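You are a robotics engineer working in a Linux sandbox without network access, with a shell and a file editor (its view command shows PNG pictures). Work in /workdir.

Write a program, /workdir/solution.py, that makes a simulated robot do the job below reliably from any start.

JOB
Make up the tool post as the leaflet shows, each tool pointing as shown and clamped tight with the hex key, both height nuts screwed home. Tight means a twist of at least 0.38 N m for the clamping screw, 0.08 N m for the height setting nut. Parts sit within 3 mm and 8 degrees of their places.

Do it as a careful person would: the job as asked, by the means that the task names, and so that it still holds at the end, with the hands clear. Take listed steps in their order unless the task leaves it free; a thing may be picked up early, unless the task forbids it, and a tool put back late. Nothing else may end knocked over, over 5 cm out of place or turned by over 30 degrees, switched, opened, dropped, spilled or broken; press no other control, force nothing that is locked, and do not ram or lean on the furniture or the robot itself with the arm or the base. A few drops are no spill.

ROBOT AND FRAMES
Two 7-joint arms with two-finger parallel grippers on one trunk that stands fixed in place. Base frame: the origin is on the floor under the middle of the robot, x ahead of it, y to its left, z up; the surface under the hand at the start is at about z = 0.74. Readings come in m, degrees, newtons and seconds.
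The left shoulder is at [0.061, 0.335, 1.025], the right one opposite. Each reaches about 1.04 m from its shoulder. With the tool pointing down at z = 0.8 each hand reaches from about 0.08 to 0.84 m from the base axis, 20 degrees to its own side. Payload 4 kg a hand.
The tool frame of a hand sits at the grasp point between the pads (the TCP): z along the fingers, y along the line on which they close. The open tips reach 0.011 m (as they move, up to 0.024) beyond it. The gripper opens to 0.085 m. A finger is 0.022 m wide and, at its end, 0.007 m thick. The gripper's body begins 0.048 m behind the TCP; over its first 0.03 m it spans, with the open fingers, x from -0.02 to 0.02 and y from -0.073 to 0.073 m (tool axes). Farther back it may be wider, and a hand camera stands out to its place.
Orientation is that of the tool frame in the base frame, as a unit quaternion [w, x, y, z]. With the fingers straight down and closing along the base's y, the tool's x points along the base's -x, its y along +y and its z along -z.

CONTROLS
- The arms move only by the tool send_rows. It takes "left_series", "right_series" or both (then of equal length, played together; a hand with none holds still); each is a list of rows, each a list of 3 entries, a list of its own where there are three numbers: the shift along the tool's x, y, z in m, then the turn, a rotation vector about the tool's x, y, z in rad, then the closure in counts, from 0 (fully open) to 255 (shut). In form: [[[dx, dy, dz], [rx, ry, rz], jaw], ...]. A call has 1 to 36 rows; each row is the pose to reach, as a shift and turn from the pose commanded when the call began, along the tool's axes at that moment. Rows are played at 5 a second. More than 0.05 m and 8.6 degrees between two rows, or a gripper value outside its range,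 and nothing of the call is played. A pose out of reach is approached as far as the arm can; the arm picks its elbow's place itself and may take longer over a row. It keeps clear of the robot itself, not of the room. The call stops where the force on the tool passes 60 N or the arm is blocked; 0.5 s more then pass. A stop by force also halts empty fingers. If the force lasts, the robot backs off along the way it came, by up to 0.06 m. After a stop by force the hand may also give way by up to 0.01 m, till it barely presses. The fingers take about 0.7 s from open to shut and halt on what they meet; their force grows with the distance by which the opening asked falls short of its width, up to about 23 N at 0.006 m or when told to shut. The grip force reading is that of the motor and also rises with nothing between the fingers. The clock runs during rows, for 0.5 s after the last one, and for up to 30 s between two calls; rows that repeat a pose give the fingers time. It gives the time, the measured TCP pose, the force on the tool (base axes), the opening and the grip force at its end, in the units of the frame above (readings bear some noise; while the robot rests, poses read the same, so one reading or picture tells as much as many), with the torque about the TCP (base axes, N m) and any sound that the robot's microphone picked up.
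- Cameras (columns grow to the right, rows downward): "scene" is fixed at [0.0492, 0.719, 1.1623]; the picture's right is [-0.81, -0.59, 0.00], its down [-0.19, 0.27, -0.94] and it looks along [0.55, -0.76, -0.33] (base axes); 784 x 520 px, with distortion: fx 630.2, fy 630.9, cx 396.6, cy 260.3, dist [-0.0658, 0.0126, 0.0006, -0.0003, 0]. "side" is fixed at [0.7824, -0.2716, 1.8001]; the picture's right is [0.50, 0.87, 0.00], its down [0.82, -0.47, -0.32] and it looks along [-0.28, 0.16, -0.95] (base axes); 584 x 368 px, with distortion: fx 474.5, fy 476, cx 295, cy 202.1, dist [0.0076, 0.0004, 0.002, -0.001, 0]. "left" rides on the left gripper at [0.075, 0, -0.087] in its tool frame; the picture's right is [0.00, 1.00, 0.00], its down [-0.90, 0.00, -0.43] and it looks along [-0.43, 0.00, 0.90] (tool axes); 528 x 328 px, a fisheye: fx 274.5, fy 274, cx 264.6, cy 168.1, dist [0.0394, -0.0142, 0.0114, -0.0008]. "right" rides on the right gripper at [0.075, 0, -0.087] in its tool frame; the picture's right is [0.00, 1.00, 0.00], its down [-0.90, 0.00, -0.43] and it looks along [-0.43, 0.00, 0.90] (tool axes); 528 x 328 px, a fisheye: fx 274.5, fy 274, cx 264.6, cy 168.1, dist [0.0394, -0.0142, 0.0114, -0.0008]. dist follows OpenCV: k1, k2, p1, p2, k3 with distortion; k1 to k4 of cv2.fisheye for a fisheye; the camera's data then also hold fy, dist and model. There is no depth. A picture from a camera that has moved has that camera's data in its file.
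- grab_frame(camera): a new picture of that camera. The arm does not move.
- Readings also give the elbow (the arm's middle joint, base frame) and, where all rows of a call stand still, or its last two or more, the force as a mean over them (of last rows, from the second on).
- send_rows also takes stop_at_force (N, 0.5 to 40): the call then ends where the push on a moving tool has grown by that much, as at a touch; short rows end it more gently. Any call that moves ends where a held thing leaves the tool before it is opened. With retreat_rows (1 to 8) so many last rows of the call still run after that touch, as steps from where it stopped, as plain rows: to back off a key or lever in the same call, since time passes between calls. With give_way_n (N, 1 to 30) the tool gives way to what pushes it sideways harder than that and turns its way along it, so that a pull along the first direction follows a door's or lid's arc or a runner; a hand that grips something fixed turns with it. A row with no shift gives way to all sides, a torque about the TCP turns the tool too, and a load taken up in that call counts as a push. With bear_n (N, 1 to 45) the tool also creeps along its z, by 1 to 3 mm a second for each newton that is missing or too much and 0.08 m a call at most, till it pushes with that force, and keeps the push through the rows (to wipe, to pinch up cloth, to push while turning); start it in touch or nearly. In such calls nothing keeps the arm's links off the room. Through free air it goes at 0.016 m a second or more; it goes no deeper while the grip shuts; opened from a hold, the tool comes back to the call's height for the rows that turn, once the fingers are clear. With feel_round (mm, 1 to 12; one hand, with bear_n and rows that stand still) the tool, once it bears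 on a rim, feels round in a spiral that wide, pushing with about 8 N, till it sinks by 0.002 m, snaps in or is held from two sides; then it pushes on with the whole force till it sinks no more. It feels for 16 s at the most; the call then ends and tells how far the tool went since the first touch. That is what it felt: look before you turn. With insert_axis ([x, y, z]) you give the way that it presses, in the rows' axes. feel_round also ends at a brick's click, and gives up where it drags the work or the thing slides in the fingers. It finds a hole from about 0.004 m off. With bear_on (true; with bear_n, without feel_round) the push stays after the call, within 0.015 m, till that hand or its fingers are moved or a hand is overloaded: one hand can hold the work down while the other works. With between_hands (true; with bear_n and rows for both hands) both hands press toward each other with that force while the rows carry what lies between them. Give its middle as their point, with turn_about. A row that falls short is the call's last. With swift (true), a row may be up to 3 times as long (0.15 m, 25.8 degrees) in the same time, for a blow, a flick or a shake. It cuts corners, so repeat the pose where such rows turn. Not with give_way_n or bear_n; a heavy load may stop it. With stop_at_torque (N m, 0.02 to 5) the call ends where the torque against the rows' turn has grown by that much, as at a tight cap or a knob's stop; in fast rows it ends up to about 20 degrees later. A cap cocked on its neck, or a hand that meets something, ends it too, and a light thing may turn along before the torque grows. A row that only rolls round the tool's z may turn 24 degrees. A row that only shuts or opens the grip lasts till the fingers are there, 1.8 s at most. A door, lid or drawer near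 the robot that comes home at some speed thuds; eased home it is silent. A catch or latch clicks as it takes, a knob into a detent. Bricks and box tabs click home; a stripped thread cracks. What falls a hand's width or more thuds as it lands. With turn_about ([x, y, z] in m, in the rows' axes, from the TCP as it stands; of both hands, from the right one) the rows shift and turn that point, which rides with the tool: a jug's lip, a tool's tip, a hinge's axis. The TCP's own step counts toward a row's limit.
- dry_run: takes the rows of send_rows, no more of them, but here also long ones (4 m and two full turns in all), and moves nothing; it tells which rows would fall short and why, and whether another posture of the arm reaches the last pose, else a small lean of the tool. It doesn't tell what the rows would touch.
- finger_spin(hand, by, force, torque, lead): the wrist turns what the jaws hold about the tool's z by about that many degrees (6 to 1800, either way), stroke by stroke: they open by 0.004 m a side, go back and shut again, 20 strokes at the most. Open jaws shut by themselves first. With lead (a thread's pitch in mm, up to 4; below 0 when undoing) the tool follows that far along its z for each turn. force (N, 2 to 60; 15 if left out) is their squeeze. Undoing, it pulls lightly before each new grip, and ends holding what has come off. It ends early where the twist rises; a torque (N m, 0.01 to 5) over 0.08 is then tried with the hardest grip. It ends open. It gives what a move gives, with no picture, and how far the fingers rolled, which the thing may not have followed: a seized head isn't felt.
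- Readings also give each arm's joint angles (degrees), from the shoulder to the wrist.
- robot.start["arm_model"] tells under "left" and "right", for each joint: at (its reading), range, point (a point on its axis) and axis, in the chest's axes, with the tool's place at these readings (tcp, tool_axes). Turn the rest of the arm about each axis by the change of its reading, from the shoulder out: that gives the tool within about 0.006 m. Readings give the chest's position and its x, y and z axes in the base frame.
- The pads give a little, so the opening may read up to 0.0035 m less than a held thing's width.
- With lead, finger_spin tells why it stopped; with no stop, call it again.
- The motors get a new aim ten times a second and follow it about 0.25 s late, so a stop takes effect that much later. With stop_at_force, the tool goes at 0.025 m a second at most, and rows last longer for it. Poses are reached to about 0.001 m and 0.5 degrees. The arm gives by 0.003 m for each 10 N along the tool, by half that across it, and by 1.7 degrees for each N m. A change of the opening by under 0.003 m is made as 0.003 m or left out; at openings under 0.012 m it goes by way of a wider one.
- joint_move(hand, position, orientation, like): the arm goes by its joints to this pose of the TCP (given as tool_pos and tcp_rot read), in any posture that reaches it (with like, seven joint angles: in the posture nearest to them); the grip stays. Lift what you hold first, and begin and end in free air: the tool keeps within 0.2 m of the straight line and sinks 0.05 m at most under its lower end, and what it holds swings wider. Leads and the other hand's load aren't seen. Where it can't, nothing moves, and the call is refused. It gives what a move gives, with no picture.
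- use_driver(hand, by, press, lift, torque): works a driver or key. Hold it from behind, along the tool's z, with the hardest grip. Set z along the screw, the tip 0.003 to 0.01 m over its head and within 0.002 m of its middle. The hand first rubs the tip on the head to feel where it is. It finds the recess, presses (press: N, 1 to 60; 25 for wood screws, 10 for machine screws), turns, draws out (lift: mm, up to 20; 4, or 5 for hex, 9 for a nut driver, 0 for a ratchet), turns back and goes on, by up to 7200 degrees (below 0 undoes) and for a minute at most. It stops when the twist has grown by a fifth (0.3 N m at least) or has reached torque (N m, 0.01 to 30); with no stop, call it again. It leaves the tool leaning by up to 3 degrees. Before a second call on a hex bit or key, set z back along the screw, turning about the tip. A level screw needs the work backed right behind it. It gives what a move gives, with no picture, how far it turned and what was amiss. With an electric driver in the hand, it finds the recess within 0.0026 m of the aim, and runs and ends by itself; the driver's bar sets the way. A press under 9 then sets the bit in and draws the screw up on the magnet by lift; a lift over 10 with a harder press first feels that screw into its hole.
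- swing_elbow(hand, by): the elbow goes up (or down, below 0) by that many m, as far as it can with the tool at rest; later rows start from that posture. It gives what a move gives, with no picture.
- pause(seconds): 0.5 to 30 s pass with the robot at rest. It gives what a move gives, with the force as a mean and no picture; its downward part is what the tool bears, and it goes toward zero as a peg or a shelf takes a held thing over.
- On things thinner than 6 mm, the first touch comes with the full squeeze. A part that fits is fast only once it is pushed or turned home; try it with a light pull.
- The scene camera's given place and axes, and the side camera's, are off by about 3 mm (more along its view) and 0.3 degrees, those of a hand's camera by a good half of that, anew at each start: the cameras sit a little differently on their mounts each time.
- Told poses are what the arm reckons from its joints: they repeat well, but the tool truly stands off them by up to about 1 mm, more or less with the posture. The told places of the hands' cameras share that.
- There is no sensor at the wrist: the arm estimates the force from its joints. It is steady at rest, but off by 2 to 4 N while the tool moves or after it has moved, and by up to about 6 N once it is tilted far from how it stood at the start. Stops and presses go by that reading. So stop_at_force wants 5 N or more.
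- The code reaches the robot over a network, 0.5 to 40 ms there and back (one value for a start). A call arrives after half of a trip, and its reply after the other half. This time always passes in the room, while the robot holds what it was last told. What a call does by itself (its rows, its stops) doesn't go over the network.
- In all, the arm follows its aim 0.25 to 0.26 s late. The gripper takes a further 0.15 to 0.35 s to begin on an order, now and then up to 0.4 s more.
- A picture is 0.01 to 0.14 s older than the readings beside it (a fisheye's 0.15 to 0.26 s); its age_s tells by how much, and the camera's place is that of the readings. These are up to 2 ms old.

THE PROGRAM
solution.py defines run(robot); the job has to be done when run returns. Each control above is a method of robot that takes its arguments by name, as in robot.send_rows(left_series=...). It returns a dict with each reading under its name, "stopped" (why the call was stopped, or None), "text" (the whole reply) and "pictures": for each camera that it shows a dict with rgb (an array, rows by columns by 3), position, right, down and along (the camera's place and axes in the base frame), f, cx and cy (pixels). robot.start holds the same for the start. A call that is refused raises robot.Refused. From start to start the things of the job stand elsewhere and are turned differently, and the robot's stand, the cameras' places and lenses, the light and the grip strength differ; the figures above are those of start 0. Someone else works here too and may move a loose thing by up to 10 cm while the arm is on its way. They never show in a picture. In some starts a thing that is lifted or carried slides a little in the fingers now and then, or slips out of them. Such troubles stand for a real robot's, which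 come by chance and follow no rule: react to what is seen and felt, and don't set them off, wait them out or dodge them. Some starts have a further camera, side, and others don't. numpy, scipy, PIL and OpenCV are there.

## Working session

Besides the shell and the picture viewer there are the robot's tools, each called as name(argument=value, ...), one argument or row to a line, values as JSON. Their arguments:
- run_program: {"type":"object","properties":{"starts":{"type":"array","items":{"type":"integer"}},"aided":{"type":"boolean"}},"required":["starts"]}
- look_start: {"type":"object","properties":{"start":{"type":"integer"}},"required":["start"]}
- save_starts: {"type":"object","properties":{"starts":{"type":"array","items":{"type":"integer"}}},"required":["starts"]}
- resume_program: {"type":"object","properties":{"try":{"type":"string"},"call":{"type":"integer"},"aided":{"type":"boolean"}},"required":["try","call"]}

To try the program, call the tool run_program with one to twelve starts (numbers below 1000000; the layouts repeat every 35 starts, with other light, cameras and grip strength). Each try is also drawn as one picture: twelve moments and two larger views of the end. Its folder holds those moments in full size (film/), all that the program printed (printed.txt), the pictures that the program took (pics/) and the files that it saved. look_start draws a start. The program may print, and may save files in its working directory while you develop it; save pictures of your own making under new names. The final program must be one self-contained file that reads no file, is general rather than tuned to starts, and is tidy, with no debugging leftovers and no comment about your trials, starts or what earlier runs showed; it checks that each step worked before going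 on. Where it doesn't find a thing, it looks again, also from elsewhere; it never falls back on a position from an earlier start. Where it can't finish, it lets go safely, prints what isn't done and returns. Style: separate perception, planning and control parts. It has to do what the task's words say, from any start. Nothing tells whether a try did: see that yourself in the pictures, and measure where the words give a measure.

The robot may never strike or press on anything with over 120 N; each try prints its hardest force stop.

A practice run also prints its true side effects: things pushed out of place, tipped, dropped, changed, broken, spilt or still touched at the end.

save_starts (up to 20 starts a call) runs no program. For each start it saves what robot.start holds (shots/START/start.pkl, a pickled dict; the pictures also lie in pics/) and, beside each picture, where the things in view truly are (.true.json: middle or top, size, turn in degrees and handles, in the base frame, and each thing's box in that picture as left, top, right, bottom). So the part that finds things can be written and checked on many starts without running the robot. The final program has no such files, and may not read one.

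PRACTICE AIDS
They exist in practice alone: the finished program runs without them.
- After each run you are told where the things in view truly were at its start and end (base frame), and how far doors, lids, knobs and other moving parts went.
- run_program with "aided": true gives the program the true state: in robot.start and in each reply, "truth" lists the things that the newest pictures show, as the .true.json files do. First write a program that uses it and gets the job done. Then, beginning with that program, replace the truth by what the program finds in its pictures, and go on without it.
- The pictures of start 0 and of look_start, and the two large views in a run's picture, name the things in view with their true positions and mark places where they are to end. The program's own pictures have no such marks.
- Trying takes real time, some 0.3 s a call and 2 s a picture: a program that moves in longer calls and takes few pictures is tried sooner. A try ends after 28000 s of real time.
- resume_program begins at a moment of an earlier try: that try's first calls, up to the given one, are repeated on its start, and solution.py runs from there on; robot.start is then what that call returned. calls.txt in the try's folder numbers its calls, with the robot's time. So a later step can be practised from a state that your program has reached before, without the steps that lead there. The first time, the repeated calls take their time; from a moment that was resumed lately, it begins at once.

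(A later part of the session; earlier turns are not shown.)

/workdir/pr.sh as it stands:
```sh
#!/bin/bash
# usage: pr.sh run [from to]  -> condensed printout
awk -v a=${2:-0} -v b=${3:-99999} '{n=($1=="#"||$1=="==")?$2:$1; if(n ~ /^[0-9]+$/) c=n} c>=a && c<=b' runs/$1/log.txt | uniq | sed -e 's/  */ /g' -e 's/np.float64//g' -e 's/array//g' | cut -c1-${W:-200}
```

View /workdir/v/b.png

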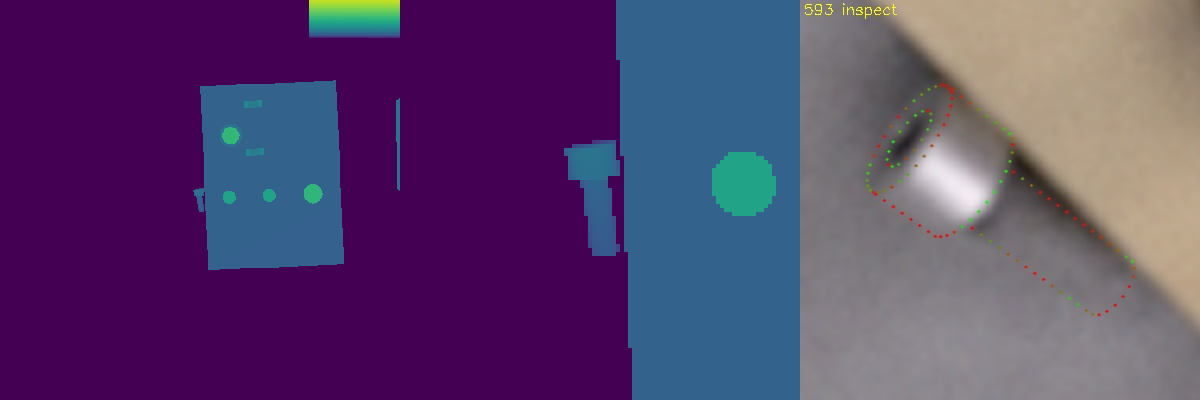

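View /workdir/v/a.png

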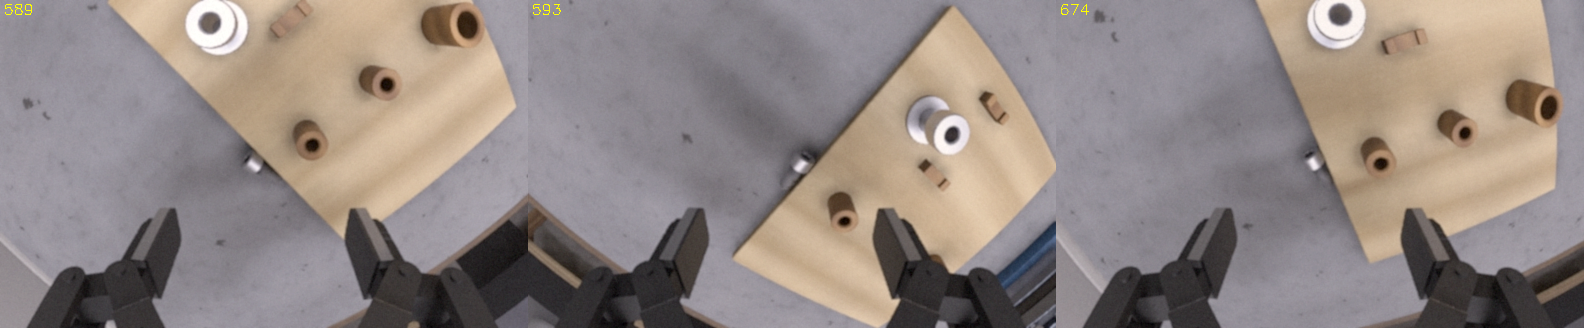

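```bash
cd /workdir && sed -n '/^DRIFT = /,$p' devhooks.py; for f in runs/04[17]_start*/log.txt; do echo $f; awk '/^== .* fit the (left|right) tool/{on=1} /^== .* screw/{on=0} on && (/nudged|examine|slot /)' $f | sed -e 's/  */ /g' | cut -c1-100; grep DRIFT $f | grep -o "[0-9]* DRIFT\|[a-z]* tool \[[^]]*\]" | tr '\n' ' ' | sed -e 's/  */ /g' -e 's/\([0-9]* DRIFT \)\+/| /g'; echo; grep VERDICT $f | grep -o "[a-z]* tool \[[^]]*\]" | head -2; done 2>&1 | sed -n '1,200p' | grep -v slot
```

```text
DRIFT = {}
def drift(job, label=''):
    if job.world.home is None or 'truth' not in job.robot.start: return
    seen = job.robot.grab_frame(camera='scene').get('truth') or []; CALLS[0] += 1
    block = [t for t in seen if 'block' in t['name']]
    if not block: return
    B = pose([*block[0]['centre'][:2], BENCH], job.world.block.T[:3, :3]); out = []
    now = {'block': np.r_[(B - job.world.home)[:3, 3] / MM, block[0]['yaw']]}
    for part in job.world.parts:
        seat = part.seat
        if not seat: continue
        c = apply(B @ seat.T, seat.kind.shape.corners); c = (c.min(0) + c.max(0)) / 2
        ts = [t for t in seen if seat.kind.name in t['name'] and ('holder' in t['name']) == (seat.kind is HOLDERS) and 'board' not in t['name']]
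        t = min(ts, key=lambda t: np.linalg.norm(t['centre'] - c), default=None)
        if t is None or np.linalg.norm(t['centre'] - c) > 0.03: continue
        turn = 0 if seat.kind.round else (t['yaw'] - block[0]['yaw'] + 30) % 60 - 30 if seat.kind is SPINDLES else (t['yaw'] - block[0]['yaw'] + 45) % 90 - 45
        now[seat.name[4:]] = np.r_[(t['centre'] - c) @ B[:3, :3] / MM, turn]
        if k not in DRIFT or abs(v - DRIFT[k])[:3].max() > 0.7 or abs(v - DRIFT[k])[3] > 1.5:
            DRIFT[k] = v; out.append('%s %s' % (k, np.round(v, 1)))
    if out: print('  ', CALLS[0], 'DRIFT', label, '; '.join(out))
FORCE = True
runs/041_start1/log.txt
 452 nudged [ 0.7 -0.38 0.6 ] [ 0.2 -0.2 0.5] 0.0 
 457 examine [-1.35 0.54 0.06] 0.54 TRUE [ 2.04 -1.71 1.35] yaw 90.0 -1 tilt 0 1.3 
 515 nudged [ 0.52 -0.26 0.27] [1.4 0.3 1.2] 4.3 
 519 examine [-1.22 -0.67 -0. ] 0.75 TRUE [0.34 0.35 1.38] yaw -89.0 179 tilt 0 0.2 

runs/041_start2/log.txt
 295 nudged [-0.17 -0.2 0.48] [-1.3 -0.4 -0.3] 0.0 
 300 examine [-1.89 2.21 0.06] 0.59 TRUE [ 0.98 -1.33 1.29] yaw 90.0 -1 tilt 0 1.1 
 305 nudged [ 0.35 0.27 -0.42] [-1.8 -0.7 -1.3] 0.0 
 310 examine [0.13 2.07 0.06] 0.56 TRUE [ 0.96 -0.95 1.14] yaw 90.0 -1 tilt 0 0.9 
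 344 nudged [0.17 0.26 0.67] [-0.1 0.1 3. ] 4.8 
 348 examine [-0.64 -0.42 0.01] 0.74 TRUE [ 0.42 -0.41 1.55] yaw -91.0 179 tilt 0 0.1 

left tool [2.5 2.8 0.3]
runs/041_start3/log.txt
 321 nudged [-0.79 -0.39 -0.25] [-2. 2.1 1.5] 0.0 
 326 examine [-1.93 0.98 0.02] 0.51 TRUE [ 0.3 -1. 0.92] yaw 90.0 -1 tilt 0 0.6 
 363 nudged [ 0.37 -0.2 -0.08] [-0.6 1.1 1.2] 4.4 
 367 examine [-0.56 -2.04 0.03] 0.75 TRUE [0.26 0.72 1.08] yaw -89.0 179 tilt 0 0.3 

runs/041_start4/log.txt
 404 nudged [-0.3 -0.22 0.4 ] [ 1.4 -2.2 0.2] 0.0 
 409 examine [ 6.15 0.25 -0.06] 0.27 TRUE [-7.55 -0.93 1.5 ] yaw -96.0 -1 tilt 90 0.2 

left tool [-1.1 -0.3  0.5]
right tool [ 8.  67.3 -4.5]
runs/041_start5/log.txt
 350 nudged [-0.42 -0.22 -0.28] [-2.4 -0.5 0.2] 0.0 
 355 examine [-1.82 0.01 0.02] 0.49 TRUE [ 0. -0.5 1.26] yaw 90.0 -1 tilt 0 0.6 
 412 nudged [0.15 0.28 0.61] [-0.9 -0.1 -1.1] 4.3 
 416 examine [-0.96 -0.91 -0. ] 0.7 TRUE [-1.42 0.74 1.33] yaw -90.0 179 tilt 0 0.5 

runs/041_start6/log.txt
 371 nudged [ 0.37 -0.18 0.25] [-1.7 -2.3 -1.4] 0.0 
 376 examine [-1.37 0.84 0.01] 0.56 TRUE [-0.69 -0.69 1.23] yaw 89.0 -2 tilt 0 1.1 
 425 nudged [0.24 0.74 0.18] [ 0.1 1.2 -0.5] 4.3 
 429 examine [-0.9 -0.16 -0. ] 0.75 TRUE [0.44 0.55 1.09] yaw -91.0 178 tilt 0 0.3 

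runs/041_start7/log.txt
 317 nudged [0.03 0.25 0.45] [-2. -0.2 2.1] 0.0 
 322 examine [-1.25 0.73 0.06] 0.57 TRUE [-0.29 -1.07 0.25] yaw 90.0 -1 tilt 0 1.0 
 355 nudged [ 0.46 -0.04 -0.07] [-1.5 -0.9 2.2] 4.0 
 359 examine [ 0.11 -0.77 0.06] 0.79 TRUE [ 0.45 -0.71 0.35] yaw -90.0 179 tilt 0 0.4 

runs/047_start13/log.txt
| 
left tool [ -7.9 -67.3  -4.5]
right tool [ 8.1 67.3 -4.4]
runs/047_start17/log.txt
 373 nudged [-0.34 0.43 -0.59] [-1.1 0.4 1.5] 0.0 
 378 examine [-1.45 0.22 0.01] 0.54 TRUE [ 0.63 -0.15 0.57] yaw 90.0 -1 tilt 0 0.6 
 414 nudged [ 0.1 -0.36 0.22] [ 0.4 0.5 -0.1] 4.4 
 418 examine [-0.74 -1.74 0.02] 0.74 TRUE [0.92 1.68 0.56] yaw -88.0 180 tilt 0 0.4 
 422 nudged [0.52 0.61 0.52] [ 1.8 -0.6 -0.7] 4.4 
 426 examine [ 0.79 -1.3 0.01] 0.78 TRUE [1.27 0.9 0.57] yaw -89.0 180 tilt 0 0.3 
| left tool [-0.8 -0.3 0.5 0. ] | right tool [ 1.4 -0.7 0.5 1. ] | right tool [ 2.2 -0.7 0.5 1. ] | right tool [ 1.1 -0.7 0.5 2. ] | left tool [-0.9 -0.3 0.5 2. ] | right tool [0. 0.3 0.5 1. ] | right tool [0.9 0.3 0.5 1. ] | left tool [-0.6 -0.3 0.5 0. ] | right tool [-0.4 0.3 0.5 1. ] | right tool [0.5 0.3 0.5 0. ] 
runs/047_start18/log.txt
 351 nudged [-0.54 -0.72 0.24] [-2.4 -0.4 0.1] 0.0 
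 356 examine [-1.71 1.56 0.03] 0.57 TRUE [ 1.26 -1.18 1.17] yaw 93.0 1 tilt 0 0.7 
 361 nudged [-0.15 -0.05 -0.07] [-1. -0.9 -0.7] 0.0 
 366 examine [-0.07 1.87 0.03] 0.55 TRUE [ 1.57 -1.61 1.17] yaw 93.0 0 tilt 0 0.9 
 457 nudged [0.49 0.05 0.28] [-2.4 -1.5 0.2] 4.6 
 461 examine [-0.42 -0.58 -0.01] 0.73 TRUE [0.65 0.11 1.26] yaw -88.0 -180 tilt 0 0.4 
| left tool [1.1 0.7 0.5 2. ] | right tool [0.5 0.4 0.5 1. ] | left tool [-0.2 0.7 0.5 1. ] | left tool [ 1.1 -0.3 0.5 -1. ] | right tool [ 2.2 -0.7 0.5 2. ] | left tool [-0. -0.3 0.5 -1. ] | left tool [0.2 0.7 0.5 1. ] 
runs/047_start19/log.txt
 529 nudged [-0.07 0.06 0.26] [-0.2 1.6 -0.4] 0.0 
 534 examine [-1.65 -0.07 0.04] 0.54 TRUE [ 1.08 -0.39 0.43] yaw 90.0 -1 tilt 0 1.2 
 572 nudged [-0.49 -0.5 -0.3 ] [-1.1 0.1 -0.8] 3.8 
 576 examine [ 0.55 -1.41 -0.03] 0.7 TRUE [0.03 0.23 0.42] yaw -89.0 180 tilt 0 0.3 
| left tool [ 0.3 -1.3 0.5 0. ] | right tool [ 1.3 -0.7 0.5 1. ] | left tool [ 0.2 -0.3 0.5 -2. ] 
runs/047_start20/log.txt
 402 nudged [-0.43 -0.6 0.47] [-0.6 -1.3 -0.1] 0.0 
 407 examine [-0.86 1.64 0.06] 0.61 TRUE [ 0.68 -0.54 1.57] yaw 92.0 0 tilt 0 1.1 
 412 nudged [-0.77 0.09 -1.14] [ 0.5 -1.4 -1.2] 0.0 
 417 examine [-0.1 2.07 0.04] 0.65 TRUE [ 0.77 -1.05 1.6 ] yaw 92.0 -1 tilt 0 1.3 
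 452 nudged [-0.93 0.23 0.04] [-1.1 -1. -0.4] 4.8 
 456 examine [-1.64 -0.93 -0.01] 0.73 TRUE [0.08 0.75 1.5 ] yaw -89.0 179 tilt 0 0.6 
 460 nudged [0.77 0.31 0.54] [-0.3 0.4 -0.1] 4.4 
 464 examine [ 1.98 -0.65 -0.03] 0.66 TRUE [0.57 0.52 1.65] yaw -89.0 180 tilt 0 0.3 
| left tool [1. 0.7 0.6 2. ] | right tool [2.9 0.2 0.4 1. ] | 
right tool [2.9 0.2 0.4]
runs/047_start8/log.txt
 379 nudged [-0.41 -0.02 0.2 ] [-1.1 1.1 1.9] 0.0 
 384 examine [-1.53 -0.54 0.03] 0.52 TRUE [0.79 0.24 1.31] yaw 90.0 -1 tilt 0 1.4 
 420 nudged [ 0.58 -0.18 -0.18] [-0.9 0.2 -0.2] 4.4 
 424 examine [ 0.15 -0.76 0. ] 0.73 TRUE [ 0.26 -0.36 1.08] yaw -89.0 180 tilt 0 0.3 
| left tool [-0.4 -0.3 0.5 -1. ] | right tool [1. 0.3 0.5 0. ] | left tool [-0.4 0.7 0.5 0. ] | left tool [-0.5 -0.3 0.5 0. ] | right tool [-0. 0.3 0.5 0. ] | left tool [-0.3 -0.3 0.5 -2. ] | right tool [ 0.8 0.3 0.5 -1. ] | left tool [-0.4 -0.3 0.5 0. ] | right tool [-0.1 0.3 0.5 0. ] | left tool [-1.4 -0.3 0.5 0. ] right tool [ 0.4 -0.7 0.5 0. ] 
runs/047_start9/log.txt
| 
left tool [ -8.  -67.3  -4.5]
right tool [ 8.  67.3 -4.5]
```

```bash
cd /workdir && for x in "041_start1 155 175" "041_start1 196 230" "041_start4 270 300" "041_start6 1028 1062" "047_start8 1075 1110"; do echo "--- $x"; W=170 ./pr.sh $x | grep -v " block \[" | grep -v "^ # .*force'\] \[" | head -16; done
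```

```text
--- 041_start1 155 175
 158 hover [ 1.22 -0.25 -0.1 ] 0.64 TRUE [-0.15 -0.93 0.22] yaw -106.0 75 tilt 0 0.1 
 160 took 15.8 15.8 43.4 
 162 gauge [-0.31 0.98 -0.17] [0.01 1.35 0.6 ] 0.74 TRUE [-0.61 -0.76 0.15] yaw -106.0 74 tilt 1 1.5 
 162 plan plunger 3.01 place r g1 tilt0
 # 164 269.2 send_rows ['heard: thud', 'stopped in row 1 (right hand): the held thing left the tool'] [ 2.9 0.9 -0.8]
fit the right plunger: a plunger is not where it should be
== 164 fit the right plunger 2 t 269.2 wall 325 cpu 62
--- 041_start1 196 230
 197 hover [ 0.27 0.07 -0.06] 0.63 TRUE [ 0.09 -0.71 0.2 ] yaw 87.0 -93 tilt 180 0.1 
 199 took 15.8 15.8 43.5 
 201 gauge [-0.41 0.28 -0.05] [0.05 0.52 0.16] 0.8 TRUE [ 0.33 -0.69 0.25] yaw 87.0 -93 tilt 180 0.6 
 201 plan plunger 3.01 place r g0 tilt0
 # 203 326.1 send_rows ['stopped in row 18 (right hand): the held thing left the tool'] [1.8 0.8 0.3]
fit the right plunger: a plunger is not where it should be
== 203 fit the right plunger 3 t 326.1 wall 363 cpu 67
 218 found [] {'plunger': 1} 
--- 041_start4 270 300
 273 hover [0.65 0.03 0.06] 0.73 TRUE [-1.83 0.96 -0.58] yaw -159.0 111 tilt 0 0.0 
 275 took 12.0 11.8 36.4 
 277 gauge [-0.28 -0.1 0.25] [0.07 0.62 0.35] 0.82 TRUE [-1.05 1.17 1.04] yaw -159.0 111 tilt 0 0.6 
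 277 plan tool 1.19 place l g6 tilt0
 # 278 437.7 send_rows ['stopped in row 1 (left hand): the held thing left the tool'] [ 0.5 -0.3 1.4]
fit the left tool: a tool is not where it should be
== 278 fit the left tool 1 t 437.7 wall 456 cpu 77
 296 found [('tool', ([755.1 , 328.66, 745.28]), (0.71))] {} 
 296 plan tool inf 
--- 041_start6 1028 1062
== 1028 put the block back 0 t 2990.0 wall 2215 cpu 166
 1035 shoved [-30.4 4. 10.8] [35.44 -5.29 -1.22] 46.62 
 # 1036 3008.9 send_rows ['stopped in row 4 (left hand): the held thing left the tool'] [ 0.2 -1.4 1.8]
== 1052 take the left hand away 0 t 3029.2 wall 2235 cpu 169
== 1052 take the right hand away 0 t 3029.2 wall 2235 cpu 169
The tool post is made up.
== 1062 take the left hand away 0 t 3053.3 wall 2244 cpu 170
== 1062 take the right hand away 0 t 3053.3 wall 2244 cpu 170
VERDICT ['left spindle [ 0.2 0. -0.1] turn 16 tilt 0'] wall 2245
--- 047_start8 1075 1110
 1075 turn -2.91 0.77 
== 1076 put the block back 0 t 2721.1 wall 2142 cpu 157
 1082 shoved [-24.7 -1.9 8.3] [46.55 5.4 0.15] 52.17 
 # 1083 2737.9 send_rows ['stopped in row 4 (right hand): the held thing left the tool'] [-0.8 0.1 2.3]
== 1099 take the left hand away 0 t 2758.2 wall 2164 cpu 160
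== 1102 take the right hand away 0 t 2763.6 wall 2166 cpu 160
The tool post is made up.
```

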